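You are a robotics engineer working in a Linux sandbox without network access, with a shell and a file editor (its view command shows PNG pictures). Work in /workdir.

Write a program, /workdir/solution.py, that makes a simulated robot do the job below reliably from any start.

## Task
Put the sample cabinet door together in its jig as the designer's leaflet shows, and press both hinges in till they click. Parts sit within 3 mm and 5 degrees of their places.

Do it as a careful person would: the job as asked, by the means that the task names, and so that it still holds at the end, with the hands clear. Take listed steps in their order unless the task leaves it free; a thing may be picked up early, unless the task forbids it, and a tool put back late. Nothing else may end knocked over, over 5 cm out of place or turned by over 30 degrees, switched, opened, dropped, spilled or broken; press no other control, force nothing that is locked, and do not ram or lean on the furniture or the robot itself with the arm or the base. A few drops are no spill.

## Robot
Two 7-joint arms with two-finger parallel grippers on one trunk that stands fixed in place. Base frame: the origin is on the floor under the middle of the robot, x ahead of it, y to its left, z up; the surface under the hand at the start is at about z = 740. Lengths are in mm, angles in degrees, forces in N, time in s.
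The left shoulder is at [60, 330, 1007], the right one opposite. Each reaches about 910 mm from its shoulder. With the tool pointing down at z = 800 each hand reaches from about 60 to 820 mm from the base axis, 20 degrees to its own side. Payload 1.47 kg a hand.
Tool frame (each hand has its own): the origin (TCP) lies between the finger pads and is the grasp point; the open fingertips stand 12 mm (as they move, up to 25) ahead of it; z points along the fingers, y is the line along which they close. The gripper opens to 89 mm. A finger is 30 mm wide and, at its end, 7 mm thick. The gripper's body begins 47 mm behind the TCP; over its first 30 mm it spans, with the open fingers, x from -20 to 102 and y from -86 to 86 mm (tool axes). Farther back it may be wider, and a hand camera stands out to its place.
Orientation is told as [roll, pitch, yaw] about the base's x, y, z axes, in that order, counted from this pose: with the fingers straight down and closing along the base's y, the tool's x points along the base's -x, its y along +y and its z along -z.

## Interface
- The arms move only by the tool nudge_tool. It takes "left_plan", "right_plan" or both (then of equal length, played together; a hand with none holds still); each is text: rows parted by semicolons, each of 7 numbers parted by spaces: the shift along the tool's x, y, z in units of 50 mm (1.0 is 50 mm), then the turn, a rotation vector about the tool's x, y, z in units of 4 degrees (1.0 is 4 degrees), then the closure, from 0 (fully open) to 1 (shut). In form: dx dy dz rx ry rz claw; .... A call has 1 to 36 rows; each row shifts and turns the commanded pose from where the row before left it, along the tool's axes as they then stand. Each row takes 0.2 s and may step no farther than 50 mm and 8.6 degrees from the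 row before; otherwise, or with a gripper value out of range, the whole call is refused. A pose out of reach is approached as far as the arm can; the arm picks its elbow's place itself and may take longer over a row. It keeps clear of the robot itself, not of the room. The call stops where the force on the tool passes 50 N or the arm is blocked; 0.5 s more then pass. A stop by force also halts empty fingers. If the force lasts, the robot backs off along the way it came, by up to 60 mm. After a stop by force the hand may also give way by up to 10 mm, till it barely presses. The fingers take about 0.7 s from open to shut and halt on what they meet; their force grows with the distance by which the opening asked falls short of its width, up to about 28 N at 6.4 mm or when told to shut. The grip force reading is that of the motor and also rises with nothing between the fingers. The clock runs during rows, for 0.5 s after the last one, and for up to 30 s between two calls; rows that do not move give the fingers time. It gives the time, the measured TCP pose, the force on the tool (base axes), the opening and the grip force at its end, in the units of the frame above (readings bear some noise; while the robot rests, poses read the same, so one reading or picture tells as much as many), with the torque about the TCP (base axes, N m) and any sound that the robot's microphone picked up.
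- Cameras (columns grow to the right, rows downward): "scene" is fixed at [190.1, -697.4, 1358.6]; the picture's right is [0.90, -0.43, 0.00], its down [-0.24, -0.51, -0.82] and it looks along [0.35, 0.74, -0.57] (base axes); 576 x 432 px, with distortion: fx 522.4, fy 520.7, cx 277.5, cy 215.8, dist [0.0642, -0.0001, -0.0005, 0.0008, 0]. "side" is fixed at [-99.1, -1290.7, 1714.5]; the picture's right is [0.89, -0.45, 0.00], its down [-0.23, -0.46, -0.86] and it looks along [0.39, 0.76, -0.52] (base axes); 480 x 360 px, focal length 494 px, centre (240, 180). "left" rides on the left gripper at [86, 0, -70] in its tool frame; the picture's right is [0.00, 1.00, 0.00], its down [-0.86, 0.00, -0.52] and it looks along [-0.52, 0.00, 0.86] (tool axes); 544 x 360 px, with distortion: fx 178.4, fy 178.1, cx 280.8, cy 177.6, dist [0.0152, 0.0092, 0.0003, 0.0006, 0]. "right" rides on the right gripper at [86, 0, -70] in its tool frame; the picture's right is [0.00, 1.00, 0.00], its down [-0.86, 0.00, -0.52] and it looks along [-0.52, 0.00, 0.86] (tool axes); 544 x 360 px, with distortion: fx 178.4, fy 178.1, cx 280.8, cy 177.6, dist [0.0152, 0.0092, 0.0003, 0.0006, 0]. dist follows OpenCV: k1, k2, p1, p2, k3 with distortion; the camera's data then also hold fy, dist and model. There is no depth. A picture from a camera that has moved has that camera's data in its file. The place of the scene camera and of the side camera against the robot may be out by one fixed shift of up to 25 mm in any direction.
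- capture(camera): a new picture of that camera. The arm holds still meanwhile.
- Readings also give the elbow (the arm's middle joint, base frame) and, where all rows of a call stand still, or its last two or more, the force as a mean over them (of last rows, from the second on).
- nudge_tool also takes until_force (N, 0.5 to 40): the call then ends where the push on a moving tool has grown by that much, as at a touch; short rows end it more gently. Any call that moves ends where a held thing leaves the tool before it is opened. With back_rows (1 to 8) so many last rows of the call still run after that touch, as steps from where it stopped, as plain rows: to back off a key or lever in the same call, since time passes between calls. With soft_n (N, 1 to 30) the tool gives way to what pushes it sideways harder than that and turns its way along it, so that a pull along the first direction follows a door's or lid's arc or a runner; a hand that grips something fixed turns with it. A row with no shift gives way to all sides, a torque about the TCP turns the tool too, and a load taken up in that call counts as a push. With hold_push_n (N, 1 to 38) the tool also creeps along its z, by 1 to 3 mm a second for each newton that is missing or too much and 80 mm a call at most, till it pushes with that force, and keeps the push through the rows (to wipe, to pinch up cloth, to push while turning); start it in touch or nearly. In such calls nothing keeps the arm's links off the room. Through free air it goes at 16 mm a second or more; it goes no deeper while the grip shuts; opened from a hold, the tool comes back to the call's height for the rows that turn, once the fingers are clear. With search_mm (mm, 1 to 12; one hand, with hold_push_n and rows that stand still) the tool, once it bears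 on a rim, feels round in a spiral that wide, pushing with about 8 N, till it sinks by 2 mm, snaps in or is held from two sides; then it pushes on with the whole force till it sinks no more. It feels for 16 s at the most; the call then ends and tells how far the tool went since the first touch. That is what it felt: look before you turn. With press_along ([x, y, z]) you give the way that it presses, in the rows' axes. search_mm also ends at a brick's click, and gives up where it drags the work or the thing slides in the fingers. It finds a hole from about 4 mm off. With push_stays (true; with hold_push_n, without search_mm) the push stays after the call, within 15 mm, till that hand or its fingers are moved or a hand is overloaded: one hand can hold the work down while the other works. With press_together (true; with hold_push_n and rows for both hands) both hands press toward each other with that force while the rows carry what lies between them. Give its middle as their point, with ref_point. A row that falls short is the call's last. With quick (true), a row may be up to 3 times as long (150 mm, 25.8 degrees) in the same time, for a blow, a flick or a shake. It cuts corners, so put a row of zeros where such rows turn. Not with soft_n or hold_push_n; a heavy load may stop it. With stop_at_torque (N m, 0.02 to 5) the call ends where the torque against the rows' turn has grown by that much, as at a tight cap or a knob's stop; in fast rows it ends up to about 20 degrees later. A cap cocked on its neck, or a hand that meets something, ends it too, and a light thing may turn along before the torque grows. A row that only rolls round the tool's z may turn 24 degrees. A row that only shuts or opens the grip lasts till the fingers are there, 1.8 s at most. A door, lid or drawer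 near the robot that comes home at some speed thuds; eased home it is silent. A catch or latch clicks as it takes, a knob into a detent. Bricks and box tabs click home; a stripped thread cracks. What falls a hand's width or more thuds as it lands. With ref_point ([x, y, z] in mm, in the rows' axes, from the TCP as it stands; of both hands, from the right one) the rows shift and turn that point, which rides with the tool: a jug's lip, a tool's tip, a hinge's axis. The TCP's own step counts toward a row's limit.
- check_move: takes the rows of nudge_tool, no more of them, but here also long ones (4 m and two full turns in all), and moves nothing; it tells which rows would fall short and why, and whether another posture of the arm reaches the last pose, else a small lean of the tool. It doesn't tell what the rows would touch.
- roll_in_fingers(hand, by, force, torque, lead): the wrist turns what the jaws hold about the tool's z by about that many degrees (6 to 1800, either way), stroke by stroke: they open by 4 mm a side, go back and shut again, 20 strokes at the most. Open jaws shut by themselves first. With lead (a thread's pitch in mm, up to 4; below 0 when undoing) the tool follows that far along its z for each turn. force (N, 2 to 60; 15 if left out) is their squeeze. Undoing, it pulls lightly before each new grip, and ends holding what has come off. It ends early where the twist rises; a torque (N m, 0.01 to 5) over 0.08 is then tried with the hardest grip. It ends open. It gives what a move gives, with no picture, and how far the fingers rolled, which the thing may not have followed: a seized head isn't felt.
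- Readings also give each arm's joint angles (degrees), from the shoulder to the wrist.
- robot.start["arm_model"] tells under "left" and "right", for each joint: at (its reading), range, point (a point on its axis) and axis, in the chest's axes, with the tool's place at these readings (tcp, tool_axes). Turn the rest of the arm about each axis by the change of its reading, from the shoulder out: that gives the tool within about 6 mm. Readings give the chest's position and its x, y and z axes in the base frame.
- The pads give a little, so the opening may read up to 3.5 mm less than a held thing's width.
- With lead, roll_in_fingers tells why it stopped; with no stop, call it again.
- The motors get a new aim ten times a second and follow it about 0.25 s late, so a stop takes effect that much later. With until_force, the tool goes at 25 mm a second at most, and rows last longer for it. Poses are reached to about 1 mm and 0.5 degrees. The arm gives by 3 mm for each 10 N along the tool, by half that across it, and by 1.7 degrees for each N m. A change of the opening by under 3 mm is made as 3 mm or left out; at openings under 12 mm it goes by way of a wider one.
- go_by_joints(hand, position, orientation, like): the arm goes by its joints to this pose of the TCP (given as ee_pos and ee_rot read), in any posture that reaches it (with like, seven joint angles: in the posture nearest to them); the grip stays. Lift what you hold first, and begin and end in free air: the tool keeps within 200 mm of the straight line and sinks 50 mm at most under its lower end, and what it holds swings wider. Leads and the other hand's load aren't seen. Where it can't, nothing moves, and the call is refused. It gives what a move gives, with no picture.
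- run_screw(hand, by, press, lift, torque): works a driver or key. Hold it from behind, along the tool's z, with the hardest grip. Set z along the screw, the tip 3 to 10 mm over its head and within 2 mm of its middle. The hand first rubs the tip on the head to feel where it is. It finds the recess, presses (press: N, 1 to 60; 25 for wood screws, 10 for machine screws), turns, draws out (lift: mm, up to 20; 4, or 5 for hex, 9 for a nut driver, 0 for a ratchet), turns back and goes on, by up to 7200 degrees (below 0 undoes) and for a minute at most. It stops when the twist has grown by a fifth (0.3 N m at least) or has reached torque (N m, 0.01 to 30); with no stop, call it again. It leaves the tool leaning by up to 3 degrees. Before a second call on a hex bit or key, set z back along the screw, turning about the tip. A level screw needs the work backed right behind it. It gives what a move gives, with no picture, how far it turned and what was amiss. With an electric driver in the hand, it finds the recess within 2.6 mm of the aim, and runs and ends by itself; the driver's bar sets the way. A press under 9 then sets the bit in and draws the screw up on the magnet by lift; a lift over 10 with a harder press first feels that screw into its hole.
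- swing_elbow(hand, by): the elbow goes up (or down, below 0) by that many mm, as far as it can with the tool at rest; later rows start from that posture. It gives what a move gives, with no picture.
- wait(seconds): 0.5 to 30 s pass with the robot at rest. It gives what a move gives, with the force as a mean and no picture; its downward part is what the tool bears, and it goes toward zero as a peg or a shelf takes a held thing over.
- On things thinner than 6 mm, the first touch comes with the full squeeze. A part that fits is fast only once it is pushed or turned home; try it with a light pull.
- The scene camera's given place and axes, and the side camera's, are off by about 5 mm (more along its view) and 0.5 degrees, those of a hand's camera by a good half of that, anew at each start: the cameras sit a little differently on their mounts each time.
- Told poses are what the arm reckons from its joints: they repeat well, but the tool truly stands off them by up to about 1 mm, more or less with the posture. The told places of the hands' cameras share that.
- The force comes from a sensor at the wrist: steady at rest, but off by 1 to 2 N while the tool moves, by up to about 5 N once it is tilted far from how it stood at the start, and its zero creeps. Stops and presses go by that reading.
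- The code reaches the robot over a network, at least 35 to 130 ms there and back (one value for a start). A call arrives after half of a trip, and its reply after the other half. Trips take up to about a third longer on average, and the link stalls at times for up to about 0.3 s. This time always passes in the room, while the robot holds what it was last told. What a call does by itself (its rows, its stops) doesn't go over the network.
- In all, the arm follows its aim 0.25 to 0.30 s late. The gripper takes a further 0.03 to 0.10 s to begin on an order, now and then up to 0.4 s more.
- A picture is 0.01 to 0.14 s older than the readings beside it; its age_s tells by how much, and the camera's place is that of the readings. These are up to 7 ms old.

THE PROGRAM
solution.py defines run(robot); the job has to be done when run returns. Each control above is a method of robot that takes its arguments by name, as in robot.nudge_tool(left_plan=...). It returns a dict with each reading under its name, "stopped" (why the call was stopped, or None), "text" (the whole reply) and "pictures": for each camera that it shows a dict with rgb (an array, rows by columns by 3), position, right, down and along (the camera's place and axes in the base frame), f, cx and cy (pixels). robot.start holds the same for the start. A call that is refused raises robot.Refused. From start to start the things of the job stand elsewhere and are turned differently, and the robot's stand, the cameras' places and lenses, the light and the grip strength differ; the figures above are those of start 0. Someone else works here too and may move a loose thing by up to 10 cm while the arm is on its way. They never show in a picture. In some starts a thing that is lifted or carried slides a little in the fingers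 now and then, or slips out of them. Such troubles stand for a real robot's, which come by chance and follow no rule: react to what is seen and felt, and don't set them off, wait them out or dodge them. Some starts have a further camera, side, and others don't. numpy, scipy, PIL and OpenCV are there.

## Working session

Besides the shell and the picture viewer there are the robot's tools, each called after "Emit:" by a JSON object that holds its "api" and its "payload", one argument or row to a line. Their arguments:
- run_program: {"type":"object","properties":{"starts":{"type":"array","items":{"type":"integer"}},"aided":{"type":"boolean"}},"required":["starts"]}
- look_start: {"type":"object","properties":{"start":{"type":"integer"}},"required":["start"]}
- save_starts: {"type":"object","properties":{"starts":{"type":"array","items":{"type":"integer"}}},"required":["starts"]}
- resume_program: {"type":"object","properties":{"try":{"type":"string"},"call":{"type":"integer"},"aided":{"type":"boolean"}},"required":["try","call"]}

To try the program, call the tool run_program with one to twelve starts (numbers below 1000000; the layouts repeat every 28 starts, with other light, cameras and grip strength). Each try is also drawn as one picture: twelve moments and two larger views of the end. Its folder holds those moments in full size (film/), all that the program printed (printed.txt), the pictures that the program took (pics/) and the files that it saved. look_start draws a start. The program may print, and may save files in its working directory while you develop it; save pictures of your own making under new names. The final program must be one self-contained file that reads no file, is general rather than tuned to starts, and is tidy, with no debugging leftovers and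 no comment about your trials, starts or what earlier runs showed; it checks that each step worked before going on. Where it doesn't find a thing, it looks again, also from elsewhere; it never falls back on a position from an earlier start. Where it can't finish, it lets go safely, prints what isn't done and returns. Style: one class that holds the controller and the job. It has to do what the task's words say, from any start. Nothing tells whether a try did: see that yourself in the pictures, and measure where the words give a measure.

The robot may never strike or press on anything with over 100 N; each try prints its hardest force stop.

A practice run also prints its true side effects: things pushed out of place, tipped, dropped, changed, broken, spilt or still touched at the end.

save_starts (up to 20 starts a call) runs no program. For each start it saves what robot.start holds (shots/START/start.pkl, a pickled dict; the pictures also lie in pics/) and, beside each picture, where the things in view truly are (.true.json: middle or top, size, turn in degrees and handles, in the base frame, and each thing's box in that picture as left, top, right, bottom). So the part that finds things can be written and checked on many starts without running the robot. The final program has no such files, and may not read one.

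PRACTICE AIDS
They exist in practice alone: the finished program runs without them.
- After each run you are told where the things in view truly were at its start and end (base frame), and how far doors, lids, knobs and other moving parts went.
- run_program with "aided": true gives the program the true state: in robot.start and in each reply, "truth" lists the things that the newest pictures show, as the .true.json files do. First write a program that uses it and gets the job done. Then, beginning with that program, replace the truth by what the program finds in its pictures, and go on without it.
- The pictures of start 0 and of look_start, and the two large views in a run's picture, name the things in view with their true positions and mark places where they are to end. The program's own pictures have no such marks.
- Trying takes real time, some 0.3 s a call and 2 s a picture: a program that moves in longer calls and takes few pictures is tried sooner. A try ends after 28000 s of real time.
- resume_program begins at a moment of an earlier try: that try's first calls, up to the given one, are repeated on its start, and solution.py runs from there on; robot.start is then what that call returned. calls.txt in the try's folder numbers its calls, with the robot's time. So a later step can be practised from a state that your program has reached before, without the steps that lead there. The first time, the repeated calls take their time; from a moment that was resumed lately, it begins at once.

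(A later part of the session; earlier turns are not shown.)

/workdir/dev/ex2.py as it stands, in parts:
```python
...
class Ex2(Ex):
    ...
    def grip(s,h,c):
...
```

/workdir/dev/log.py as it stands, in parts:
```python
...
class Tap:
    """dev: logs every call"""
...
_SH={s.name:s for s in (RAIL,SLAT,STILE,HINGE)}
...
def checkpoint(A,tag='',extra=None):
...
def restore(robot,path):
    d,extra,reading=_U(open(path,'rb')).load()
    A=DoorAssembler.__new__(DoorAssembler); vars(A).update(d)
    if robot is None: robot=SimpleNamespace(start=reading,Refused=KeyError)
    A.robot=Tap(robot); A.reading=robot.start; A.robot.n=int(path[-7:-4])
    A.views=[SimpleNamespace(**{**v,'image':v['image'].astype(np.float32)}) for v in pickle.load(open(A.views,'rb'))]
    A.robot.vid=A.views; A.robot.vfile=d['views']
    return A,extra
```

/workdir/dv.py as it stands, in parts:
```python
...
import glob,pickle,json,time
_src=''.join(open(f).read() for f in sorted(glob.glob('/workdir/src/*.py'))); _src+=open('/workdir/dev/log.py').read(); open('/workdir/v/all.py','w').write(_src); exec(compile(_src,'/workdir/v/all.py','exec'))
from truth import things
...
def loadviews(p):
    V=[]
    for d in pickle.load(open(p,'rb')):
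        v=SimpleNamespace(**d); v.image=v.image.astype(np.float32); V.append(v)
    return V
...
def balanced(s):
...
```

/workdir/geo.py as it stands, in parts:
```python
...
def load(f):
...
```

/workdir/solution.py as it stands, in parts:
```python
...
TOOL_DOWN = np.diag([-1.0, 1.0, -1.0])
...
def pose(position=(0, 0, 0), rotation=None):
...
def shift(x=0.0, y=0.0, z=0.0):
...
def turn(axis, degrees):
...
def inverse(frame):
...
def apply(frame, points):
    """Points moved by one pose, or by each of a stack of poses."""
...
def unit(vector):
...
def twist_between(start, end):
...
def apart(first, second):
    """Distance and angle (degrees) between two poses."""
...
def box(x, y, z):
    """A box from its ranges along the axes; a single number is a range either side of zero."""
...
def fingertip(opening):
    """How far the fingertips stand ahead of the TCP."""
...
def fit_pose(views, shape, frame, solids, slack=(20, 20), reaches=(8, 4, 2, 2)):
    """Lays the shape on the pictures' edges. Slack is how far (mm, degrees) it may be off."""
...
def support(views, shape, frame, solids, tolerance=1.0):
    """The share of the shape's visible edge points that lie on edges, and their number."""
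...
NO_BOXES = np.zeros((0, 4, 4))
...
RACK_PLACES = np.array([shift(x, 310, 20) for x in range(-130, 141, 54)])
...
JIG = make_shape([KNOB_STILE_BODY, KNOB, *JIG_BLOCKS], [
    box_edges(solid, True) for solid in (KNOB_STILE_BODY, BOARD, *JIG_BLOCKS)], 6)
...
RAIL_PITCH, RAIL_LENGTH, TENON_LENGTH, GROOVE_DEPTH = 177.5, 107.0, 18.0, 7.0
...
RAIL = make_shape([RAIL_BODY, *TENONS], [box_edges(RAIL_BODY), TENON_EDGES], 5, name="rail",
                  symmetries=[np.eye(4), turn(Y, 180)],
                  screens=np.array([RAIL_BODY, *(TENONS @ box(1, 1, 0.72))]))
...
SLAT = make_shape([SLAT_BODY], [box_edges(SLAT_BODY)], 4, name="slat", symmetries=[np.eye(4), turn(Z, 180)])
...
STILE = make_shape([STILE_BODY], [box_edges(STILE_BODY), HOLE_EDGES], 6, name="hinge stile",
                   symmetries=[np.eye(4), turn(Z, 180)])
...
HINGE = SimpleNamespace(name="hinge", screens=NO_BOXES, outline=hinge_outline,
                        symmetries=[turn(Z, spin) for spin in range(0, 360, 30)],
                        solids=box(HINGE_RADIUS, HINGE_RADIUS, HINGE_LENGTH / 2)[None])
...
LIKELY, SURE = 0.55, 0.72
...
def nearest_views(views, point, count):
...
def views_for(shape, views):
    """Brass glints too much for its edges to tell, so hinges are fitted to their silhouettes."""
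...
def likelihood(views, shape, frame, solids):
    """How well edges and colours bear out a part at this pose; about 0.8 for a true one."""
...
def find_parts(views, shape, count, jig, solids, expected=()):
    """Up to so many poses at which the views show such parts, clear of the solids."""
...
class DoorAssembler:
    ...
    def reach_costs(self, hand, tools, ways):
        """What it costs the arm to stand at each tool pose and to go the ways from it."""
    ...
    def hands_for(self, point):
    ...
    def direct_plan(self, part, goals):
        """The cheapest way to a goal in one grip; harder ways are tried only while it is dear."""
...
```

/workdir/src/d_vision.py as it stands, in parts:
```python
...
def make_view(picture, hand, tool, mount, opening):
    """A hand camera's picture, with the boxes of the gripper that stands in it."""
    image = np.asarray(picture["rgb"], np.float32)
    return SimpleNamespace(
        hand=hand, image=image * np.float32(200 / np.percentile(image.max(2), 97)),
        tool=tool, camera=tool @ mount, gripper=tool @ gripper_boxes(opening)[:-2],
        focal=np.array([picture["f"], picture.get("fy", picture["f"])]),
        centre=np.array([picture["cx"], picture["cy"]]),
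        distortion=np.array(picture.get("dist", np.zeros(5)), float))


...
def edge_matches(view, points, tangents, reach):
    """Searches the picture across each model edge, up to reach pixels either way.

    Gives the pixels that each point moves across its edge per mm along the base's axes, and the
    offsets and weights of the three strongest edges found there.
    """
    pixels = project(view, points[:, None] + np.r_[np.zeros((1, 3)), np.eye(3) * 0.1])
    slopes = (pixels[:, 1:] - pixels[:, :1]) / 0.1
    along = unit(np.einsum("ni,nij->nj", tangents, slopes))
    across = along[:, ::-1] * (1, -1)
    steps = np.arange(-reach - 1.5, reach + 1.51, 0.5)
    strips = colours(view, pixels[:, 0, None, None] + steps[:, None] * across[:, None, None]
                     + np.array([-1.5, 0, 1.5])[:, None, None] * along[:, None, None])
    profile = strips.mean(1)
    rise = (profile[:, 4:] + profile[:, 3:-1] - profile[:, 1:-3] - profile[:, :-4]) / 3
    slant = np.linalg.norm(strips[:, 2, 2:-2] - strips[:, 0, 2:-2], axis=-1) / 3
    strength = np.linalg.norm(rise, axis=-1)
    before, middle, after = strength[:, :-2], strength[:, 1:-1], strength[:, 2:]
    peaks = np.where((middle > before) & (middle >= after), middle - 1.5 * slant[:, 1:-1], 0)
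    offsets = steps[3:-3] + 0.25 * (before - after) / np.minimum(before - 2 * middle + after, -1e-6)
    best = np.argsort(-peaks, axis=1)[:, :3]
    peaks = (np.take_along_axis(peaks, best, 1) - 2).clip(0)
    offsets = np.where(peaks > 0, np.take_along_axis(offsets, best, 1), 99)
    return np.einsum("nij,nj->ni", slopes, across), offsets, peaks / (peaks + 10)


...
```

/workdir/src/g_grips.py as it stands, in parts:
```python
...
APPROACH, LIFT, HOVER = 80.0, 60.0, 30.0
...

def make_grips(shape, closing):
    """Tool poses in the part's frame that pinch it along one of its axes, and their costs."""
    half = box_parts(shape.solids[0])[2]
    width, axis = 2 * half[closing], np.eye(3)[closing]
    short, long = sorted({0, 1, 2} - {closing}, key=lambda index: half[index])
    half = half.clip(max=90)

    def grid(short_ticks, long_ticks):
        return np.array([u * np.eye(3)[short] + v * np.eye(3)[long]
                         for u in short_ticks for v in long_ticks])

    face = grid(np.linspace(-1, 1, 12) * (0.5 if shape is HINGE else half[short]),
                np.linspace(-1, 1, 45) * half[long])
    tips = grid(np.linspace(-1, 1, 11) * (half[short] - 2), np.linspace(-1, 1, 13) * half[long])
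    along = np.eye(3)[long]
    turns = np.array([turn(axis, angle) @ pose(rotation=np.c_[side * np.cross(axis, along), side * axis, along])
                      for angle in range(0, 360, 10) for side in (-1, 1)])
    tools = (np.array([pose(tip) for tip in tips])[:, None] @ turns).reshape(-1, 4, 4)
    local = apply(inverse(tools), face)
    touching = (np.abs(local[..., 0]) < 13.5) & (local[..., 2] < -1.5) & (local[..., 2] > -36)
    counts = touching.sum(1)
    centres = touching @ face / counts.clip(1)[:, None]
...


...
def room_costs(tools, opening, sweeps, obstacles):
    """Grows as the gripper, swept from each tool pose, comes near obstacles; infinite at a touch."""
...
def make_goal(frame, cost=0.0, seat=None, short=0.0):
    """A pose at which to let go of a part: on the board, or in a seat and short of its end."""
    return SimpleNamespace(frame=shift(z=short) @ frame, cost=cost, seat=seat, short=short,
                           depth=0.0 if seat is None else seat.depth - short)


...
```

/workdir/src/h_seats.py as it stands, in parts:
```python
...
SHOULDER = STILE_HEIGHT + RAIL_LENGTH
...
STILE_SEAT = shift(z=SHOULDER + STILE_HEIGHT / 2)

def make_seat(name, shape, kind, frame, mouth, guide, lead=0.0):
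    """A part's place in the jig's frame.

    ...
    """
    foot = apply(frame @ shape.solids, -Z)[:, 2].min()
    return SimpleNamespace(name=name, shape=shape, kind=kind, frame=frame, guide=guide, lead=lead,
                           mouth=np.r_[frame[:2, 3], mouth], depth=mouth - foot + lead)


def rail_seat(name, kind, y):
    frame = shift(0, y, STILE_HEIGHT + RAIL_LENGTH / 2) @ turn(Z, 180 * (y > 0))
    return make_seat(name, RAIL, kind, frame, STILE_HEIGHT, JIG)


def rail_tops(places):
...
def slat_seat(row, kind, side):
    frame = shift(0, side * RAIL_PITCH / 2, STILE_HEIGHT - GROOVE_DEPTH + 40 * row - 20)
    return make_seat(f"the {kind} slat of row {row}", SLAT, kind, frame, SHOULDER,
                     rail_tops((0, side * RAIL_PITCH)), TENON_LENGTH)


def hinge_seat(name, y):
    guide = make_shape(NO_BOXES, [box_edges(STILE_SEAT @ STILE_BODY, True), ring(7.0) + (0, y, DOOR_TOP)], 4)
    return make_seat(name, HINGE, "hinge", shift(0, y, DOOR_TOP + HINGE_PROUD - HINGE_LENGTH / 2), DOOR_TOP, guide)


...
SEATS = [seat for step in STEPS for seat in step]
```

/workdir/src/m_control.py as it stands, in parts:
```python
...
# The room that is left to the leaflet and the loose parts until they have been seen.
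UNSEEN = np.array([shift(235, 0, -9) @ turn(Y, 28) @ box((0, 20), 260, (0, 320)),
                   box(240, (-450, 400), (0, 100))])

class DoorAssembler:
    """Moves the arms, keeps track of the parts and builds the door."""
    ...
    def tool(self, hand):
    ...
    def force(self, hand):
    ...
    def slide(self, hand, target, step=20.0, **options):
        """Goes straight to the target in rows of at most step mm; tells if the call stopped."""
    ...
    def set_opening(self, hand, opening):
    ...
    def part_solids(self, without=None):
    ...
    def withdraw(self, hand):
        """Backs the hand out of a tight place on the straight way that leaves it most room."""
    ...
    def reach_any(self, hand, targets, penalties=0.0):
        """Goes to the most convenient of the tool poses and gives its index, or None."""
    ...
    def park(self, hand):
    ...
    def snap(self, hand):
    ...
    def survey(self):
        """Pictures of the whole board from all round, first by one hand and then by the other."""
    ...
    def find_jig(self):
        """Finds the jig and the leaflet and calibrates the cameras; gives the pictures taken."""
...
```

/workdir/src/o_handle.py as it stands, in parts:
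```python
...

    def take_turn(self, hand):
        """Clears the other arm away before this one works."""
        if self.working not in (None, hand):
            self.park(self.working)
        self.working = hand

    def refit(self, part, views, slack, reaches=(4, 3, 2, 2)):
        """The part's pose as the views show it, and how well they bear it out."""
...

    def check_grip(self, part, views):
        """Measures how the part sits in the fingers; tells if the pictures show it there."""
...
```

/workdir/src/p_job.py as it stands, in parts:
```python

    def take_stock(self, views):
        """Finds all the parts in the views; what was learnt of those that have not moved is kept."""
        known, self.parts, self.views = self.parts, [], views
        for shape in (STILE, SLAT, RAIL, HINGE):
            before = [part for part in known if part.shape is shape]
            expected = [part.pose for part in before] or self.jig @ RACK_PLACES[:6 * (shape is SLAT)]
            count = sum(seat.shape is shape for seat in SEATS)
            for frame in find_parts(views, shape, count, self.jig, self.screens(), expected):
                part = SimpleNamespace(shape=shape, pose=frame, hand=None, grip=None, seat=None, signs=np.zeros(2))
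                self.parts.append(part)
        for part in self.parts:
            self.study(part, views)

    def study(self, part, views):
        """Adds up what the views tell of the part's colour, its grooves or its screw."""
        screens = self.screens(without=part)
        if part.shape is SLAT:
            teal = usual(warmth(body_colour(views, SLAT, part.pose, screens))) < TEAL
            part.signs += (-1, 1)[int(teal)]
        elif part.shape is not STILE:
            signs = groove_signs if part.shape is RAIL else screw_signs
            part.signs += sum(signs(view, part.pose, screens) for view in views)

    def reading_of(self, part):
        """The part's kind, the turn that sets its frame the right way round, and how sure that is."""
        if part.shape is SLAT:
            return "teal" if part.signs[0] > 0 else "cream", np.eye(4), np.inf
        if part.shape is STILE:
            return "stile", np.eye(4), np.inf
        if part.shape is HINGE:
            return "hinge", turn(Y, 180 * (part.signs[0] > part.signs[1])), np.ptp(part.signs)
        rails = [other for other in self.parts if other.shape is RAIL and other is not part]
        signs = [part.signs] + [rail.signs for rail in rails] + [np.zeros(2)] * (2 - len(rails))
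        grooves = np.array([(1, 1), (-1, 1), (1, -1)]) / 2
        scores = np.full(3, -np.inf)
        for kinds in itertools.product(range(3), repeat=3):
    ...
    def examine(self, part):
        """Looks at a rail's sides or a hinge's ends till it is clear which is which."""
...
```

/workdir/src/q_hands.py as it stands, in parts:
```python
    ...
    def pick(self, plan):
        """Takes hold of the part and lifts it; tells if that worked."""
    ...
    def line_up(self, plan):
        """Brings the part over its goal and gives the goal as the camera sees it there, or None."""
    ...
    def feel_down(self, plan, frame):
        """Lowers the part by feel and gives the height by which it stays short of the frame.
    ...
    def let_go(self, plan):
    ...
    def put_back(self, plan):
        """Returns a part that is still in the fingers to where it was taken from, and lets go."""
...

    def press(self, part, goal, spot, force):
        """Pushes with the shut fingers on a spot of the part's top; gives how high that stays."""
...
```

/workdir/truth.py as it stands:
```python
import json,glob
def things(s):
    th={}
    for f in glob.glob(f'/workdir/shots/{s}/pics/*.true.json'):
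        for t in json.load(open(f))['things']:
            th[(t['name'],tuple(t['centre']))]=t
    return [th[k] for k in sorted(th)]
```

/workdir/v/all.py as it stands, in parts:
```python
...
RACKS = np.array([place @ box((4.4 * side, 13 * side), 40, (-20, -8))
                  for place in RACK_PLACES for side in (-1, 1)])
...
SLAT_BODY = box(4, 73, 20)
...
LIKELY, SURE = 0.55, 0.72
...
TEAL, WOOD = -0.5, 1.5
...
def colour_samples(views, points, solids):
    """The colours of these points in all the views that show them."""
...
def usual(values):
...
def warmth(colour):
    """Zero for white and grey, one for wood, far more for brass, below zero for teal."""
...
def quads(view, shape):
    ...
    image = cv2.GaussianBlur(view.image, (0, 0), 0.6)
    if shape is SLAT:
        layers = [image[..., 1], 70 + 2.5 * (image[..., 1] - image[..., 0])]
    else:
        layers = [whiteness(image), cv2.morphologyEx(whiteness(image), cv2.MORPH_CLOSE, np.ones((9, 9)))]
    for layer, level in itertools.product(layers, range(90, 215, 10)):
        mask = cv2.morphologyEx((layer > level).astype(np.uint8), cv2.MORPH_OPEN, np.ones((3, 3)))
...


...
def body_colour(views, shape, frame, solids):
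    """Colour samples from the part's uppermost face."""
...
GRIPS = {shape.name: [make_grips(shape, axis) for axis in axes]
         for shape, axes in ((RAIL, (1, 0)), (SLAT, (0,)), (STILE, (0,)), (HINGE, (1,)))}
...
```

```bash
cd /workdir && python3 - <<'E'
s=open('src/q_hands.py').read()
s=s[:s.index('    def press(self')]+'''    def press(self, part, goal, force):
        """Pushes the part home with the shut fingers; gives how far above its place it stays."""
        rise = (part.pose - goal.home)[2, 3] + 14
        top = np.r_[part.pose[:2, 3], np.abs((goal.home @ part.shape.solids)[:, 2]).sum(1).max()]
        obstacles, tip = self.obstacles(without=part), fingertip(0)
        for hand in self.hands_for(top):
            outward = unit(np.cross(top - self.arms[hand].points[0], Z))
            choices = np.array(list(itertools.product((0, 5, 10), range(0, 360, 30))))
            tools = np.array([pose(top) @ turn(outward, lean) @ turn(Z, yaw) @ pose(rotation=TOOL_DOWN)
                              @ shift(z=-tip) for lean, yaw in choices])
            costs = (room_costs(tools, 0, (rise + HOVER) * Z, obstacles) + choices[:, 0] / 2
                     + self.reach_costs(hand, tools, (lambda low: shift(z=rise + HOVER) @ low,))[0])
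            if np.isfinite(costs).any():
                self.take_turn(hand)
                self.set_opening(hand, 0)
                index = self.reach_any(hand, shift(z=rise + HOVER) @ tools, costs)
                if index is not None:
                    break
        else:
            return None
        self.slide(hand, shift(z=rise - 8) @ tools[index], 4, until_force=3)
        rest = self.force(hand)
        for height in np.arange(rise - 10, -20, -1.5):
            self.slide(hand, shift(z=height) @ tools[index], 1.5)
            push, left = (self.force(hand) - rest)[2], (self.tool(hand) - tools[index])[2, 3]
            self.note("press", height, left, self.force(hand) - rest)
            if push > force or left < -4:
                break
        self.slide(hand, shift(z=rise + HOVER) @ tools[index], 5)
        return left
'''
open('src/q_hands.py','w').write(s)

s=open('src/g_grips.py').read()
s=s.replace("SimpleNamespace(frame=shift(z=short) @ frame, cost","SimpleNamespace(frame=shift(z=short) @ frame, home=frame, cost")
s=s.replace('''

def make_grips''','''# Shifts along and across a part and turns about the vertical to try where it lands on a ledge.
DODGES = {"rail": [(x, y, 0) for x, y in ((2, 0), (-2, 0), (0, 2), (0, -2), (4, 0), (-4, 0))],
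          "slat": [(1.3, 0, 0), (-1.3, 0, 0), (0, 0, 0.8), (0, 0, -0.8), (2.5, 0, 0), (-2.5, 0, 0),
                   (1.3, 1.5, 0.8), (-1.3, -1.5, 0.8), (1.3, -1.5, -0.8), (-1.3, 1.5, -0.8)],
          "hinge stile": [(1.3, 0, 0), (-1.3, 0, 0), (0, 0, 0.5), (0, 0, -0.5), (0, 2, 0), (0, -2, 0),
                          (2.6, 0, 0), (-2.6, 0, 0)],
          "hinge": [(x, y, 0) for x, y in ((1.5, 0), (-1.5, 0), (0, 1.5), (0, -1.5))]}


def make_grips''',1)
open('src/g_grips.py','w').write(s)

s=open('src/o_handle.py').read()
s=s[:s.index('    def check_grip')]+'''    def check_grip(self, part, view):
        """Measures how the part sits in the fingers; tells if the picture shows it there."""
        shape, screens = part.shape, self.screens()
        views, closing = views_for(shape, [view]), np.abs(part.grip[1, :3])
        slack = (0.4 + 5 * (1 - closing), 0.3 + 6 * closing)
        starts = [shift(x, 0, z) @ turn(Y, angle) @ part.grip for x, z, angle in (
            (0, 0, 0), (5, 0, 0), (-5, 0, 0), (0, 6, 0), (0, 0, 8), (0, 0, -8))]
        fits = [fit_pose(views, shape, view.tool @ start, screens, slack, (8, 5, 3, 2)) for start in starts]
        scores = [support(views, shape, fit, screens)[0] for fit in fits]
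        frame = fits[np.argmax(np.add(scores, 0.03 * np.eye(len(fits))[0]))]
        self.note("grip", max(scores), twist_between(view.tool @ part.grip, frame) * (1, 1, 1, 57, 57, 57), view=view, part=part, frame=frame)
        if max(scores) < 0.4:
            return False
        part.pose, part.grip = frame, inverse(view.tool) @ frame
        self.study(part, [view])
        view.gripper = np.concatenate([view.gripper, frame @ shape.solids])
        return True

    def sight(self, seat, views):
        """The jig's pose that lays the seat's mouth on the pictures; None if it is not there."""
        built = [inverse(self.jig) @ part.pose @ part.shape.screens for part in self.parts if part.seat]
        loose = [part.pose @ part.shape.solids for part in self.parts if not (part.seat or part.hand)]
        guide = SimpleNamespace(outline=seat.guide.outline, screens=np.concatenate([JIG.solids, *built]))
        screens = np.concatenate([NO_BOXES, *loose])
        jig = fit_pose(views, guide, self.jig, screens, ((1.5, 1.5, 0.5), (0.05, 0.05, 0.2)), (4, 3, 2, 2))
        score, count = support(views, guide, jig, screens)
        self.note("sight", score, count, apply(jig, seat.mouth) - apply(self.jig, seat.mouth), np.degrees(twist_between(self.jig, jig)[5]), view=views[-1], shapes=[(guide, jig)])
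        if count < 12:
            return self.jig
        return jig if score > 0.35 else None

    def shows(self, part, views):
        return self.refit(part, views, (1, 0.7), (3, 2))[1] > 0.4

    def look_in_seat(self, seat, views):
        """The pose of a part that sits in the seat or is on its way in, or None."""
        shape, screens = seat.shape, self.screens()
        views = views_for(shape, nearest_views(views, apply(self.jig, seat.mouth), 6))
        frames = [shift(z=height) @ self.jig @ seat.frame for height in np.arange(0, seat.depth + 2, 3)]
        frame = max(frames, key=lambda guess: support(views, shape, guess, screens, 2.0)[0])
        frame = fit_pose(views, shape, frame, screens, (2, 2), (3, 2, 2))
        self.note("in seat", seat.name, likelihood(views, shape, frame, screens))
        return frame if likelihood(views, shape, frame, screens) > LIKELY else None
'''
s=s.replace('''    def take_turn(self, hand):
        """Clears the other arm away before this one works."""
        if self.working not in (None, hand):
            self.park(self.working)
''','''    def take_turn(self, hand):
        """Clears the other arm away before this one works, and this hand before it opens."""
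        if self.working not in (None, hand):
            self.park(self.working)
        self.withdraw(hand)
''')
open('src/o_handle.py','w').write(s)

s=open('src/p_job.py').read()
s='''
    def take_stock(self, views):
        """Finds all the parts in the views; what was learnt of those that have not moved is kept."""
        known, self.views = self.parts, views
        gone = [part.seat.step for part in known if part.seat and part.shape.name in (RAIL.name, STILE.name)
                and not self.shows(part, views)]
        self.parts = [part for part in known if part.seat and part.seat.step < min(gone, default=99)]
        for seat in self.open_seats() if known else ():
            self.add_part(seat.shape, self.look_in_seat(seat, views), known)
        for shape in (STILE, SLAT, RAIL, HINGE):
            expected = [part.pose for part in known if part.shape is shape]
            for frame in find_parts(views, shape, self.missing(shape), self.jig, self.screens(),
                                    expected or self.jig @ RACK_PLACES[:6 * (shape is SLAT)]):
                self.add_part(shape, frame, known)
        for part in self.parts:
            self.study(part, views)
        self.note("stock", [(part.shape.name, part.pose[:3, 3].round(), part.signs) for part in self.parts if not part.seat])

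    def add_part(self, shape, frame, known):
        if frame is not None:
            signs = [part.signs for part in known if part.shape is shape
                     and np.all(np.less(apart(part.pose, frame), (5, 10)))]
            self.parts.append(SimpleNamespace(shape=shape, pose=frame, hand=None, grip=None, seat=None,
                                              pressed=False, signs=sum(signs, np.zeros(2))))

    def missing(self, shape):
        return sum(seat.shape is shape for seat in SEATS) - sum(part.shape is shape for part in self.parts)

    def open_seats(self):
        """The empty seats of the first step that is not finished."""
        filled = {part.seat.name for part in self.parts if part.seat}
        empty = [seat for seat in SEATS if seat.name not in filled]
        return [seat for seat in empty if seat.step == empty[0].step]

'''+s[s.index('    def study'):]
open('src/p_job.py','w').write(s)

s=open('src/h_seats.py').read()
s=s.replace('def make_seat(name, shape','def make_seat(step, name, shape').replace('SimpleNamespace(name=name, shape=shape, kind=kind, frame=frame, guide=guide, lead=lead,\n                           mouth','SimpleNamespace(step=step, name=name, shape=shape, kind=kind, frame=frame, guide=guide,\n                           lead=lead, mouth')
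s=s.replace('make_seat(name, RAIL','make_seat(0, name, RAIL').replace('make_seat(f"the {kind}','make_seat(row, f"the {kind}').replace('make_seat(name, HINGE','make_seat(5, name, HINGE')
s=s[:s.index('STEPS =')]+'''SEATS = [rail_seat("the middle rail", "middle", 0), rail_seat("the left end rail", "end", RAIL_PITCH),
         rail_seat("the right end rail", "end", -RAIL_PITCH),
         *[slat_seat(row, kind, side) for row in (1, 2, 3) for kind, side in (("teal", 1), ("cream", -1))],
         make_seat(4, "the hinge stile", STILE, "stile", STILE_SEAT, SHOULDER + TENON_LENGTH,
                   rail_tops((-RAIL_PITCH, 0, RAIL_PITCH))),
         hinge_seat("the left hinge", 130), hinge_seat("the right hinge", -130)]
'''
open('src/h_seats.py','w').write(s)

s=open('src/m_control.py').read()
s=s.replace('''UNSEEN = np.array([shift(235, 0, -9) @ turn(Y, 28) @ box((0, 20), 260, (0, 320)),
                   box(240, (-450, 400), (0, 100))])''','''UNSEEN = np.array([shift(235, 0, -9) @ turn(Y, 28) @ box((0, 20), 260, (0, 320)),
                   box(240, (-450, 400), (0, 100))])''')
open('src/m_control.py','w').write(s)
E
cat > src/r_job.py <<'E'

    # ---- the job

    def goals_for(self, part, seats):
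        """Every way round in which the part could be let go in one of the seats."""
        kind, right_way, _ = self.reading_of(part)
        turns = [np.eye(4), turn(Z, 180)] if kind == "middle" else [np.eye(4)]
        shorts = SHORTS.get(part.shape.name, ((0, 0),))
        return [make_goal(self.jig @ seat.frame @ about @ same @ right_way, cost, seat, short)
                for seat in seats if seat.kind == kind
                for about in turns for same in part.shape.symmetries for short, cost in shorts]

    def started_in(self, part, goals):
        """The goal whose seat the part already stands in, the right way round, or None."""
        for goal in goals:
            offset, angle = part.pose[:3, 3] - goal.home[:3, 3], apart(goal.home, part.pose)[1]
            if (np.hypot(*offset[:2]) < 5 and -4 < offset[2] < goal.seat.depth - goal.seat.lead
                    and angle < (25 if part.shape is HINGE else 8)):
                return goal
        return None

    def move(self, plan):
        """Carries out the plan; tells if the part was let go at its goal."""
        part, goal = plan.part, plan.goal
        reading, left = self.reading_of(part)[:2], np.inf
        if self.pick(plan):
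            frame = self.line_up(plan)
            kind, right_way, _ = self.reading_of(part)
            if frame is not None and kind == reading[0] and np.allclose(right_way, reading[1]):
                left = self.feel_down(plan, frame)
        self.note("left", left)
        if left > (goal.depth - goal.seat.lead - 3 if goal.seat else 8):
            if part.hand:
                self.put_back(plan)
            return False
        self.let_go(plan)
        part.pressed, view = False, self.snap(plan.hand)
        if goal.seat is None:
            part.pose, score = self.refit(part, [view], (2, 3))
            self.note("staged", score, view=view, part=part, frame=part.pose)
            return score > 0.4
        if left + goal.short < 2:
            part.pose, part.seat = goal.home, goal.seat
            self.note("seated", self.refit(part, [view], (1, 0.7), (3, 2))[1], view=view, part=part, frame=part.pose)
            return self.shows(part, [view])
        return True

    def push_home(self, part, goal):
        left = self.press(part, goal, PUSHES[part.shape.name])
        self.note("pressed", left)
        part.pressed = True
        if left is None or abs(left) > 2:
            return False
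        part.pose, part.seat = goal.home, goal.seat
        return True

    def advance(self, seats):
        """One move toward filling the seats; tells if it went as planned."""
        parts = [part for part in self.parts if not part.seat and self.goals_for(part, seats)]
        for part in parts:
            goal = self.started_in(part, self.goals_for(part, seats))
            if goal and not part.pressed:
                return self.push_home(part, goal)
        plans = [self.direct_plan(part, self.goals_for(part, seats)) for part in parts]
        for index in np.argsort([plan.cost if plan else np.inf for plan in plans]):
            self.examine(parts[index])
            goals = self.goals_for(parts[index], seats)
            plan = goals and self.plan(parts[index], goals)
            if plan:
                self.note("plan", plan.hand, plan.part.shape.name, plan.goal.seat and plan.goal.seat.name, plan.cost, np.array(plan.detail), plan.goal.short, inverse(plan.grip)[:3, 2:].T.ravel(), plan.part.signs)
                return self.move(plan)
        return False

    def look_again(self):
        """Looks the whole board over after something has not gone as planned."""
        views = self.survey()
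        jig = fit_pose(views, JIG, self.jig, self.part_solids(), ((10, 10, 0.5), (0.05, 0.05, 2)))
        for part in self.parts:
            part.pose = jig @ inverse(self.jig) @ part.pose
        self.note("jig moved", twist_between(self.jig, jig))
        self.jig = jig
        self.take_stock(views)

    def build(self):
        """Fills the seats in the leaflet's order, for as long as there is hope."""
        setbacks = 0
        while self.open_seats() and setbacks < MOST_SETBACKS:
            self.mark()
            if not self.advance(self.open_seats()):
                setbacks += 1
                self.note("SETBACK", say=True)
                self.look_again()

    def run(self):
        self.take_stock(self.find_jig())
        self.build()
        self.park(self.working)
        filled = {part.seat.name for part in self.parts if part.seat}
        undone = [seat.name for seat in SEATS if seat.name not in filled]
        print("Not in place: " + ", ".join(undone) if undone else "The door is assembled.")


def run(robot):
    DoorAssembler(robot).run()
E
python3 - <<'E'
s=open('/workdir/src/g_grips.py').read()
s=s.replace('''

def make_grips''','''# How far short of its seat a part may be let go, with the cost of that, and the push that seats it.
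SHORTS = {"slat": ((0, 0), (6, 1.5), (12, 3), (20, 5)), "hinge": ((10, 0),)}
PUSHES = {"rail": 12, "slat": 8, "hinge stile": 20, "hinge": 40}
MOST_SETBACKS = 3


def make_grips''',1)
open('/workdir/src/g_grips.py','w').write(s)
s=open('/workdir/dev/log.py').read()
s+='''DoorAssembler.mark=lambda self: checkpoint(self,[q.name for q in self.open_seats()])
def run(robot):
    DoorAssembler(Tap(robot)).run()
'''
open('/workdir/dev/log.py','w').write(s)
E
./build.sh dev/log.py; python3 -m pyflakes solution.py 2>/dev/null | head
```

```text
1949 solution.py
```

Emit:
{"api": "run_program", "payload": {
  "starts": [0],
  "aided": true
}}

```text
start 0: the program ran to its end; ended at 458 s after 287 calls; force stops 0; side effects: none; picture: runs/018_start0/film.png
truly, at the start (base frame, mm): end rail middle [760.0, -153.0, 760.0], turned 153.0 degrees; middle rail middle [749.0, -63.0, 760.0], turned 85.0 degrees; end rail middle [570.0, -304.0, 760.0], turned -171.0 degrees; beadboard slat middle [485.0, 330.0, 769.0], turned -90.0 degrees; beadboard slat middle [593.0, 330.0, 769.0], turned -90.0 degrees; beadboard slat middle [755.0, 330.0, 769.0], turned -90.0 degrees; beadboard slat middle [539.0, 330.0, 769.0], turned -90.0 degrees; beadboard slat middle [647.0, 330.0, 769.0], turned -90.0 degrees; beadboard slat middle [701.0, 330.0, 769.0], turned -90.0 degrees; hinge stile middle [480.0, -7.0, 771.0], turned -99.0 degrees; barrel hinge middle [677.0, -102.0, 756.0], turned -145.0 degrees; barrel hinge middle [662.0, -266.0, 756.0], turned 55.0 degrees; knob stile middle [600.0, 20.0, 771.0], turned -90.0 degrees; door kit board middle [625.0, 20.0, 756.0], turned -90.0 degrees
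truly, at the end (base frame, mm): end rail middle [615.0, 197.0, 847.0], turned -90.0 degrees; middle rail middle [615.0, 20.0, 847.0], turned -90.0 degrees; end rail middle [615.0, -158.0, 847.0], turned 90.0 degrees; beadboard slat middle [486.0, 331.0, 769.0], turned -90.0 degrees; beadboard slat middle [594.0, 331.0, 769.0], turned -90.0 degrees; beadboard slat middle [756.0, 331.0, 769.0], turned -90.0 degrees; beadboard slat middle [539.0, 330.0, 769.0], turned -90.0 degrees; beadboard slat middle [647.0, 330.0, 769.0], turned -90.0 degrees; beadboard slat middle [701.0, 330.0, 769.0], turned -90.0 degrees; hinge stile middle [480.0, -7.0, 771.0], turned -99.0 degrees; barrel hinge middle [677.0, -102.0, 756.0], turned -145.0 degrees; barrel hinge middle [662.0, -266.0, 756.0], turned 55.0 degrees
truly, parts that move: drink can ring pull turns from 0 (shut) to 100 (open) degrees: -0 at the start, -0 to -0 on the way, -0 at the end
SETBACK
SETBACK
SETBACK
Not in place: the teal slat of row 1, the cream slat of row 1, the teal slat of row 2, the cream slat of row 2, the teal slat of row 3, the cream slat of row 3, the hinge stile, the left hinge, the right hinge
```

```bash
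cd /workdir && cat > tr.sh <<'E'
#!/bin/bash
# usage: tr.sh rundir [fromcall] [tocall] : notes only, with call numbers
awk -v a=${2:-0} -v b=${3:-99999} '/^#/{n=substr($1,2)+0; if($0~/stopped|sound|heard/ && $0!~/changed by as much/ && n>=a && n<=b) print substr($0,1,12) substr($0,index($0," o")); next} n>=a && n<=b {print n, $0}' /workdir/runs/$1*/trace.txt | sed 's/   > //; s/  */ /g; s/\[ /[/g; s/array//g' | cut -c1-${W:-170}
E
chmod +x tr.sh; ./tr.sh 018 0 200
```

```text
28 stock [('hinge stile', ([480., -7., 772.]), ([0., 0.])), ('slat', ([485., 330., 768.]), ([1., 1.])), ('slat', ([539., 329., 768.]), ([-1., -1.])), ('slat', ([594., 330
28 == checkpoint 28 ['the middle rail', 'the left end rail', 'the right end rail']
31 examine 1 0.93 [-0.59 1.32]
33 examine -1 0.92 [-2.42 1.32]
33 plan right rail the right end rail 2.65 [2.32 0.28 0.05] 0 [0.87 -0. -0.5 -18.48 -0. 2.79] [-2.42 1.32]
37 pick 40.00 0.96 [-0.46 0.21 -0.56] 0.05
39 pick 0 0.95 [-0.37 0.34 -0.72] 0.02
47 grip 0.73 [0.86 -0.17 -0.46 0.03 -0.01 -0.01]
47 sight 0.97 319 [-0.72 -0.33 -0.6 ] 0.03
49 grip 0.81 [-0.04 0.01 0.21 -0.04 -0.06 -0.02]
49 sight 0.98 635 [-0.53 -0.32 -0.63] 0.02
51 feel 16.00 15.78 [-0.2 0.1 -0.2] [0. 0.] False
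52 feel 13.70 13.58 [-0.2 0.3 0. ] [0. 0.] False
53 feel 11.40 11.41 [-0.3 0.3 -0.1] [0. 0.] False
54 feel 8 7.38 [-0.1 0.2 -0.2] [0. 0.] False
55 feel 5.70 5.98 [-0.2 0.1 -0.3] [0. 0.] False
56 feel 3.40 3.18 [-0.1 0.2 -0.1] [0. 0.] False
57 feel 1.10 0.98 [-0.1 0.1 -0.2] [0. 0.] False
58 feel -1.20 0.21 [-0.2 0. 2.4] [0. 0.] False
58 left 0.21
61 seated 0.84
61 == checkpoint 61 ['the middle rail', 'the left end rail']
66 examine 1 0.86 [1.73 1.03]
66 plan right rail the middle rail 3.77 [2.43 1.35 0. ] 0 [0.94 0. 0.34 -18.41 0. -25.84] [1.73 1.03]
70 pick 40.00 0.88 [-0.16 0.09 -0.39] 0.04
72 pick 0 0.80 [-0.3 -0.06 -0.23] 0.02
79 grip 0.78 [-0.67 0.15 1.01 -0.32 -0.66 -0.03]
79 sight 0.98 256 [-0.38 -0.37 -0.43] -0.01
81 grip 0.76 [0.03 0.1 0.06 -0.18 -0.02 -0.02]
81 sight 0.97 516 [-0.49 -0.22 -0.48] -0.01
83 feel 16.00 16.64 [0. 0. -0.1] [0. 0.] False
84 feel 13.70 13.24 [0.5 0.3 -0.5] [0. 0.] False
85 feel 11.40 11.44 [0.4 0.1 -0.1] [0. 0.] False
86 feel 8 8.01 [-0.2 0.3 -0.1] [0. 0.] False
87 feel 5.70 5.91 [0.1 0.6 -0.6] [0. 0.] False
88 feel 3.40 3.21 [-0.1 0.1 -0.1] [0. 0.] False
89 feel 1.10 0.74 [-0.3 0.1 0. ] [0. 0.] False
90 feel -1.20 -0.23 [-0.8 -0.5 2.3] [0. 0.] False
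90 left -0.23
93 seated 0.86
93 == checkpoint 93 ['the left end rail']
98 examine -1 0.84 [-0.54 0.98]
98 plan right rail the left end rail 3.81 [2.45 0.02 1.33] 0 [0.94 0. 0.34 -18.41 0. 18.74] [-0.54 0.98]
101 pick 40.00 0.89 [1.01 0. -0.48] -0.23
103 pick 0 0.93 [0.73 -0.03 -0.82] -0.13
111 grip 0.71 [0.11 0.19 -0.44 0.24 -0.11 -0.01]
111 sight 0.97 167 [-0.77 -0.55 -0.83] -0.01
113 grip 0.74 [-0.1 -0.01 0.01 0.02 -0.14 -0.03]
113 sight 0.96 312 [-0.64 -0.35 -0.72] -0.01
115 feel 16.00 15.65 [0.1 -0.2 -0.1] [0. 0.] False
116 feel 13.70 13.45 [0.1 -0.3 0. ] [0. 0.] False
117 feel 11.40 11.15 [0.1 -0.1 -0.2] [0. 0.] False
118 feel 8 8.45 [0. -0.1 -0.3] [0. 0.] False
119 feel 5.70 5.75 [-0.2 -0.1 -0.1] [0. 0.] False
120 feel 3.40 3.35 [0. -0.1 -0.4] [0. 0.] False
121 feel 1.10 0.75 [0. -0.2 -0.3] [0. 0.] False
122 feel -1.20 0.18 [-0.8 -0.7 3.3] [0. 0.] False
122 left 0.18
125 seated 0.77
125 == checkpoint 125 ['the teal slat of row 1', 'the cream slat of row 1']
125 plan left slat the teal slat of row 1 4.74 [3.88 0.02 0.85] 0 [0. 0.34 -0.94 0. 27.99 26.97] [1. 1.]
133 pick 40.00 0.97 [0.09 -0.89 -0.66] 0.08
135 pick 0 0.91 [0.35 -1. -0.8 ] 0.01
141 grip 0.82 [-0.06 1.69 0.89 2.19 0.17 0.12]
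141 sight 0.75 59 [0.93 0.73 0.05] -0.01
143 grip 0.74 [0.21 1.93 -3.3 4.18 -0.03 -0.15]
143 sight 0.65 119 [0.3 0.29 0.07] 0.01
143 left inf
149 SETBACK
183 jig moved [0.13 -0.04 -0.13 0. 0. -0. ]
183 in seat the teal slat of row 1 0.54
183 in seat the cream slat of row 1 0.47
183 stock [('hinge stile', ([480., -7., 772.]), ([0., 0.])), ('slat', ([539., 330., 769.]), ([-2., -2.])), ('slat', ([647., 329., 769.]), ([-2., -2.])), ('slat', ([701., 
183 == checkpoint 183 ['the teal slat of row 1', 'the cream slat of row 1']
183 plan left slat the teal slat of row 1 4.74 [3.88 0.06 0.8 ] 0 [-0. -0.34 -0.94 -0. -27.99 26.97] [2. 2.]
188 pick 40.00 0.86 [0.58 0.23 -0.18] 0.59
190 pick 0 0.84 [0.47 -0.1 0.43] 0.61
196 grip 0.90 [-0.12 3.6 5.12 8.38 -0.03 -0.07]
196 sight 0.69 74 [0.14 0.05 0.06] -0.02
196 left inf
```

```bash
cd /workdir && sed -n '/^#133 /,/^#150 /p' runs/018_start0/trace.txt | cut -c1-210; python3 mont.py 2 0.6 runs/018_start0/n141_grip.jpg runs/018_start0/n143_grip.jpg runs/018_start0/n143_sight.jpg runs/018_start0/n196_grip.jpg
```

```text
#133 capture left
   > pick 40.00 0.97 [ 0.09 -0.89 -0.66] 0.08
#134 t200/196 nudge left {'until_force': 6} p[593.7, 343.7, 831.4] F[-0.4, 0.0, 0.1] M[-0.01, -0.06, -0.03] o19.5
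#135 capture left
   > pick 0 0.91 [ 0.35 -1.   -0.8 ] 0.01
#136 t203/198 nudge left {'until_force': 6} p[593.7, 357.1, 794.5] F[-0.7, -0.5, 0.4] M[0.04, -0.1, -0.05] o19.5
#137 t204/200 nudge left  p[593.6, 357.1, 794.1] F[-0.4, -0.2, 0.2] M[0.02, -0.05, -0.03] o8.0
#138 t208/203 nudge left {'until_force': 12} p[593.6, 356.5, 854.9] F[-0.3, 0.0, -0.1] M[0.0, -0.05, -0.03] o8.0
#139 t212/208 go_by left  p[672.3, 234.5, 992.3] F[-0.7, 0.0, -0.1] M[-0.02, -0.09, 0.01] o8.0 [ 15  21 -10  88  10  61 -79] dq 0
#140 t213/209 go_by left  p[614.1, 79.3, 996.3] F[-0.7, -0.2, 0.0] M[0.0, -0.08, 0.03] o8.0 [ 18  21   0  88  21  66 -80] dq 2
#141 capture left
   > grip 0.82 [-0.06  1.69  0.89  2.19  0.17  0.12]
   > sight 0.75 59 [0.93 0.73 0.05] -0.01
#142 t215/212 nudge left {'until_force': 6} p[615.8, 81.8, 973.6] F[-0.4, 0.2, 0.2] M[-0.03, -0.06, 0.02] o8.0
#143 capture left
   > grip 0.74 [ 0.21  1.93 -3.3   4.18 -0.03 -0.15]
   > sight 0.65 119 [0.3  0.29 0.07] 0.01
   > left inf
#144 t217/214 nudge left  p[615.7, 82.0, 997.7] F[-0.6, 0.1, 0.0] M[-0.03, -0.07, 0.03] o8.0
#145 t219/217 go_by left  p[613.7, 291.3, 1078.3] F[-0.7, -0.1, -0.1] M[-0.01, -0.09, -0.06] o8.0 [ 13  10   2  92 -30  76 -15] dq 2
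#146 t222/220 go_by left  p[593.4, 357.0, 854.5] F[-0.4, 0.0, 0.0] M[-0.01, -0.06, -0.04] o8.0 [  1  21   4 110 -27  54 111] dq 2
#147 t228/226 nudge left {'until_force': 3} p[594.0, 356.3, 804.6] F[-0.6, 0.1, -0.2] M[-0.01, -0.09, -0.05] o8.0 stopped in row 27 (left hand): the force on the tool changed by as much as was asked; the comman
#148 t230/227 nudge left  p[593.9, 356.3, 804.4] F[-0.5, -0.1, 0.0] M[0.0, -0.07, -0.05] o20.0
#149 t231/228 nudge left  p[593.6, 356.3, 852.9] F[-0.7, -0.2, 0.1] M[0.02, -0.09, -0.06] o20.0
   > SETBACK
#150 t233/229 nudge left  p[593.5, 356.5, 852.6] F[-0.5, 0.0, 0.2] M[-0.02, -0.07, -0.04] o88.3
```

View /workdir/v/a.png

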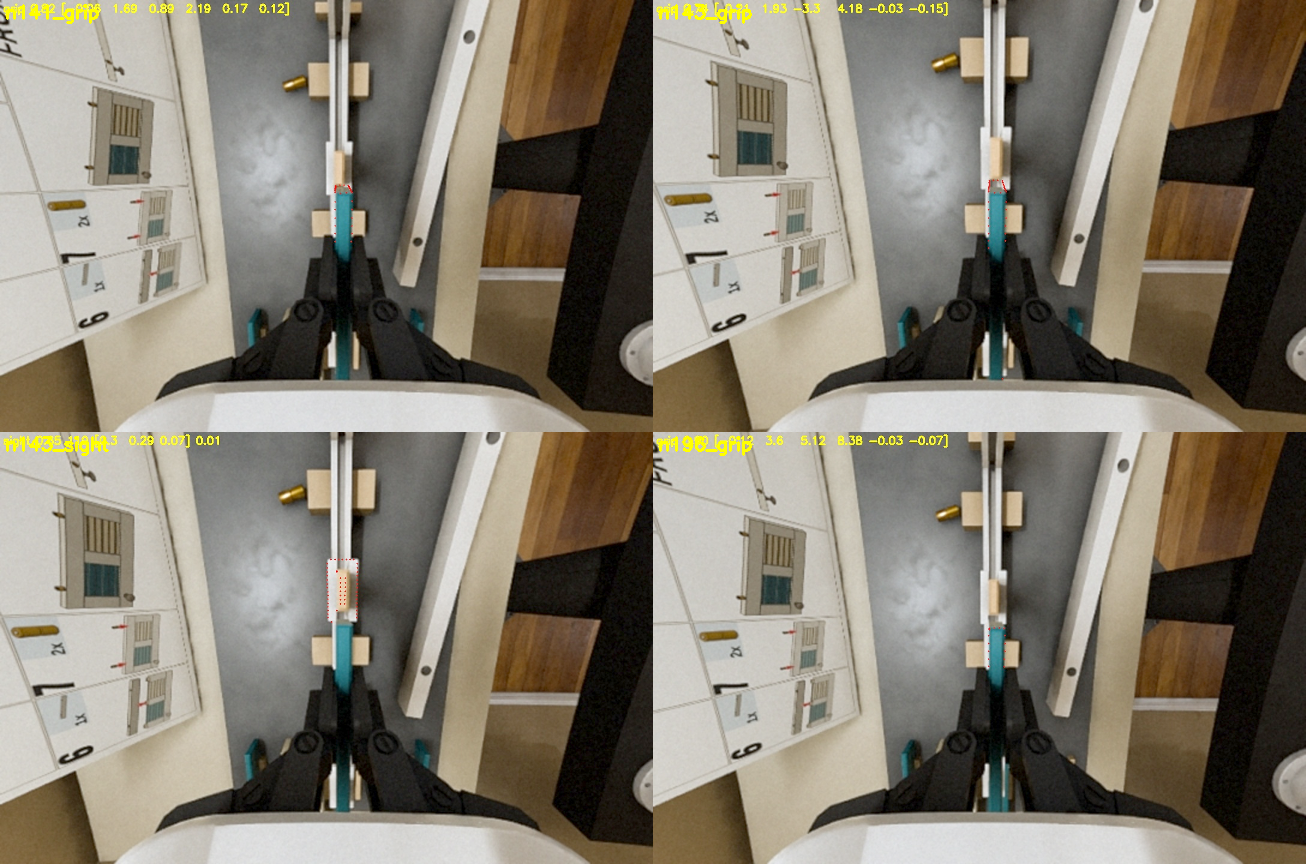

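```bash
cd /workdir && cat > t2.py <<'E'
exec(open('dv.py').read())
R={k:[] for k in ('teal','cream','white','rack','block','board','cream side','white side')}
for s in range(0,28):
    V,J,C=balanced(s)
    scr=J@np.concatenate([JIG.solids,RACKS,RACK_PLACES@SLAT_BODY])
    def add(k,pts):
        c=colour_samples(V,pts,scr)
        if len(c): R[k].append(np.r_[np.percentile(warmth(c),[15,50,85]),usual(c[:,1])])
    for f in J@RACK_PLACES:
        c=body_colour(V,SLAT,f,NO_BOXES); k='teal' if usual(warmth(c))<TEAL else 'cream'
        add(k,apply(f,[(0,y,20) for y in range(-60,61,10)]))
        if k=='cream': add('cream side',apply(f,[(x,y,10) for x in (-4,4) for y in range(-60,61,10)]))
    add('white',apply(J,[(x,y,45) for x in (-8,8) for y in range(-150,150,10)]))
    add('white side',apply(J,[(x,y,35) for x in (-11,11) for y in range(-90,50,10)]))
    add('block',apply(J,[(x,y,24) for x in (-25,25) for y in (-130,-110,70,90)]))
    add('board',apply(J,[(x,y,0) for x in (-150,150) for y in range(-350,200,30)]))
for k,v in R.items():
    if v: print(k,np.percentile(v,[0,10,50,90,100],axis=0).T.round(2).tolist())
E
python3 t2.py
```

```text
teal [[-4.2, -3.38, -2.89, -2.48, -1.91], [-3.45, -2.66, -1.89, -1.02, -0.64], [-1.69, -1.43, -0.99, -0.38, -0.02], [61.8, 67.26, 77.64, 92.77, 102.25]]
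cream [[0.17, 0.23, 0.3, 0.37, 0.43], [0.27, 0.33, 0.4, 0.49, 0.6], [0.31, 0.38, 0.47, 0.6, 0.68], [166.4, 170.96, 180.77, 188.18, 191.71]]
white [[-0.06, -0.05, -0.04, -0.02, -0.02], [-0.01, -0.01, -0.0, 0.01, 0.01], [0.02, 0.03, 0.04, 0.06, 0.34], [200.09, 200.21, 200.73, 200.92, 201.44]]
block [[0.35, 0.66, 0.8, 0.96, 1.1], [0.67, 0.76, 0.93, 1.1, 1.22], [0.75, 0.91, 1.07, 1.38, 1.58], [138.96, 143.68, 150.04, 158.33, 162.62]]
board [[-0.18, -0.08, -0.01, 0.04, 0.12], [-0.07, 0.01, 0.07, 0.16, 0.23], [0.15, 0.2, 0.32, 0.53, 0.7], [76.28, 82.38, 91.17, 100.08, 106.86]]
cream side [[0.55, 0.71, 0.95, 1.29, 1.73], [0.88, 1.03, 1.24, 1.51, 1.94], [1.11, 1.27, 1.49, 1.73, 2.36], [46.04, 57.46, 73.89, 91.51, 109.38]]
white side [[0.02, 0.03, 0.08, 0.11, 0.12], [0.2, 0.24, 0.36, 0.49, 0.61], [0.34, 0.42, 0.48, 0.61, 0.73], [90.05, 96.73, 111.64, 127.3, 137.53]]
```

```bash
cd /workdir && python3 - <<'E'
s=open('src/d_vision.py').read()
s=s.replace("        hand=hand, image=image","        hand=hand, paint=None, image=image")
s=s.replace('''    offsets = steps[3:-3] + 0.25''','''    if view.paint is not None:
        painted = (warmth(profile) / warmth(view.paint) > 0.5) & (profile[..., 1] > 0.6 * view.paint[1])
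        peaks = peaks * (painted[:, :-6] | painted[:, 6:])
    offsets = steps[3:-3] + 0.25''')
s=s.replace('''    offsets and weights of the three strongest edges found there.
''','''    offsets and weights of the three strongest edges found there. In a view with a paint, only
    edges that have this colour on one side count.
''')
open('src/d_vision.py','w').write(s)
s=open('src/o_handle.py').read()
s=s.replace('''        slack = (0.4 + 5 * (1 - closing), 0.3 + 6 * closing)
''','''        if shape is SLAT:
            paint = usual(body_colour(views, shape, view.tool @ part.grip, screens))
            views = [SimpleNamespace(**{**vars(view), "paint": paint if paint.any() else None})]
        slack = (0.4 + 5 * (1 - closing), 0.3 + 6 * closing)
''')
s=s.replace("screens) > LIKELY else None","screens) > SURE else None")
open('src/o_handle.py','w').write(s)
for f in ('dv.py','dev/log.py'):
    s=open(f).read()
    s=s.replace("v=SimpleNamespace(**d); v.image","v=SimpleNamespace(**{'paint':None,**d}); v.image").replace("SimpleNamespace(**{**v,'image'","SimpleNamespace(**{'paint':None,**v,'image'")
    open(f,'w').write(s)
E
cat >> dv.py <<'E'
def loadnote(p):
    d,pf,scr=pickle.load(open(p,'rb')); v=SimpleNamespace(**{'paint':None,**d}); v.image=v.image.astype(np.float32)
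    return v,pf and _SH[pf[0]],pf and pf[1],scr
E
cat > t2.py <<'E'
exec(open('dv.py').read())
A,_=restore(None,'runs/018_start0/ck125.pkl')
A.note=lambda *a,**k:print(*a)
s=[p for p in A.parts if p.shape is SLAT][2]
for n in sorted(glob.glob('runs/018_start0/n*_grip.pkl')):
    v,sh,f,scr=loadnote(n)
    if sh is not SLAT: continue
    g=inverse(v.tool)@f
    G=GRIPS['slat'][0].tools; T=inverse(G[np.argmin([np.linalg.norm(t[:3,3]-[0,27.99*np.sign(inverse(g)[1,3]),26.97])+10*np.linalg.norm(t[:3,:3]-inverse(g)[:3,:3])+100*abs(abs(t[1,2])-.342) for t in G])])
    v.gripper=v.gripper[:12]
    s.grip=T; s.hand='left'; print(n[-14:],end=' '); A.check_grip(s,v)
E
python3 t2.py
```

```text
/n141_grip.pkl grip 0.8181818 [ 0.07 -2.07  6.62 -7.65  0.05 -0.02]
/n143_grip.pkl grip 0.7212886 [-0.04 -3.36 -8.58 -3.3   0.01  0.08]
/n196_grip.pkl grip 0.71428573 [-0.12  3.61  5.05  8.33 -0.03 -0.07]
/n248_grip.pkl grip 0.56737876 [-0.13  3.07  5.28  6.2  -0.02 -0.08]
```

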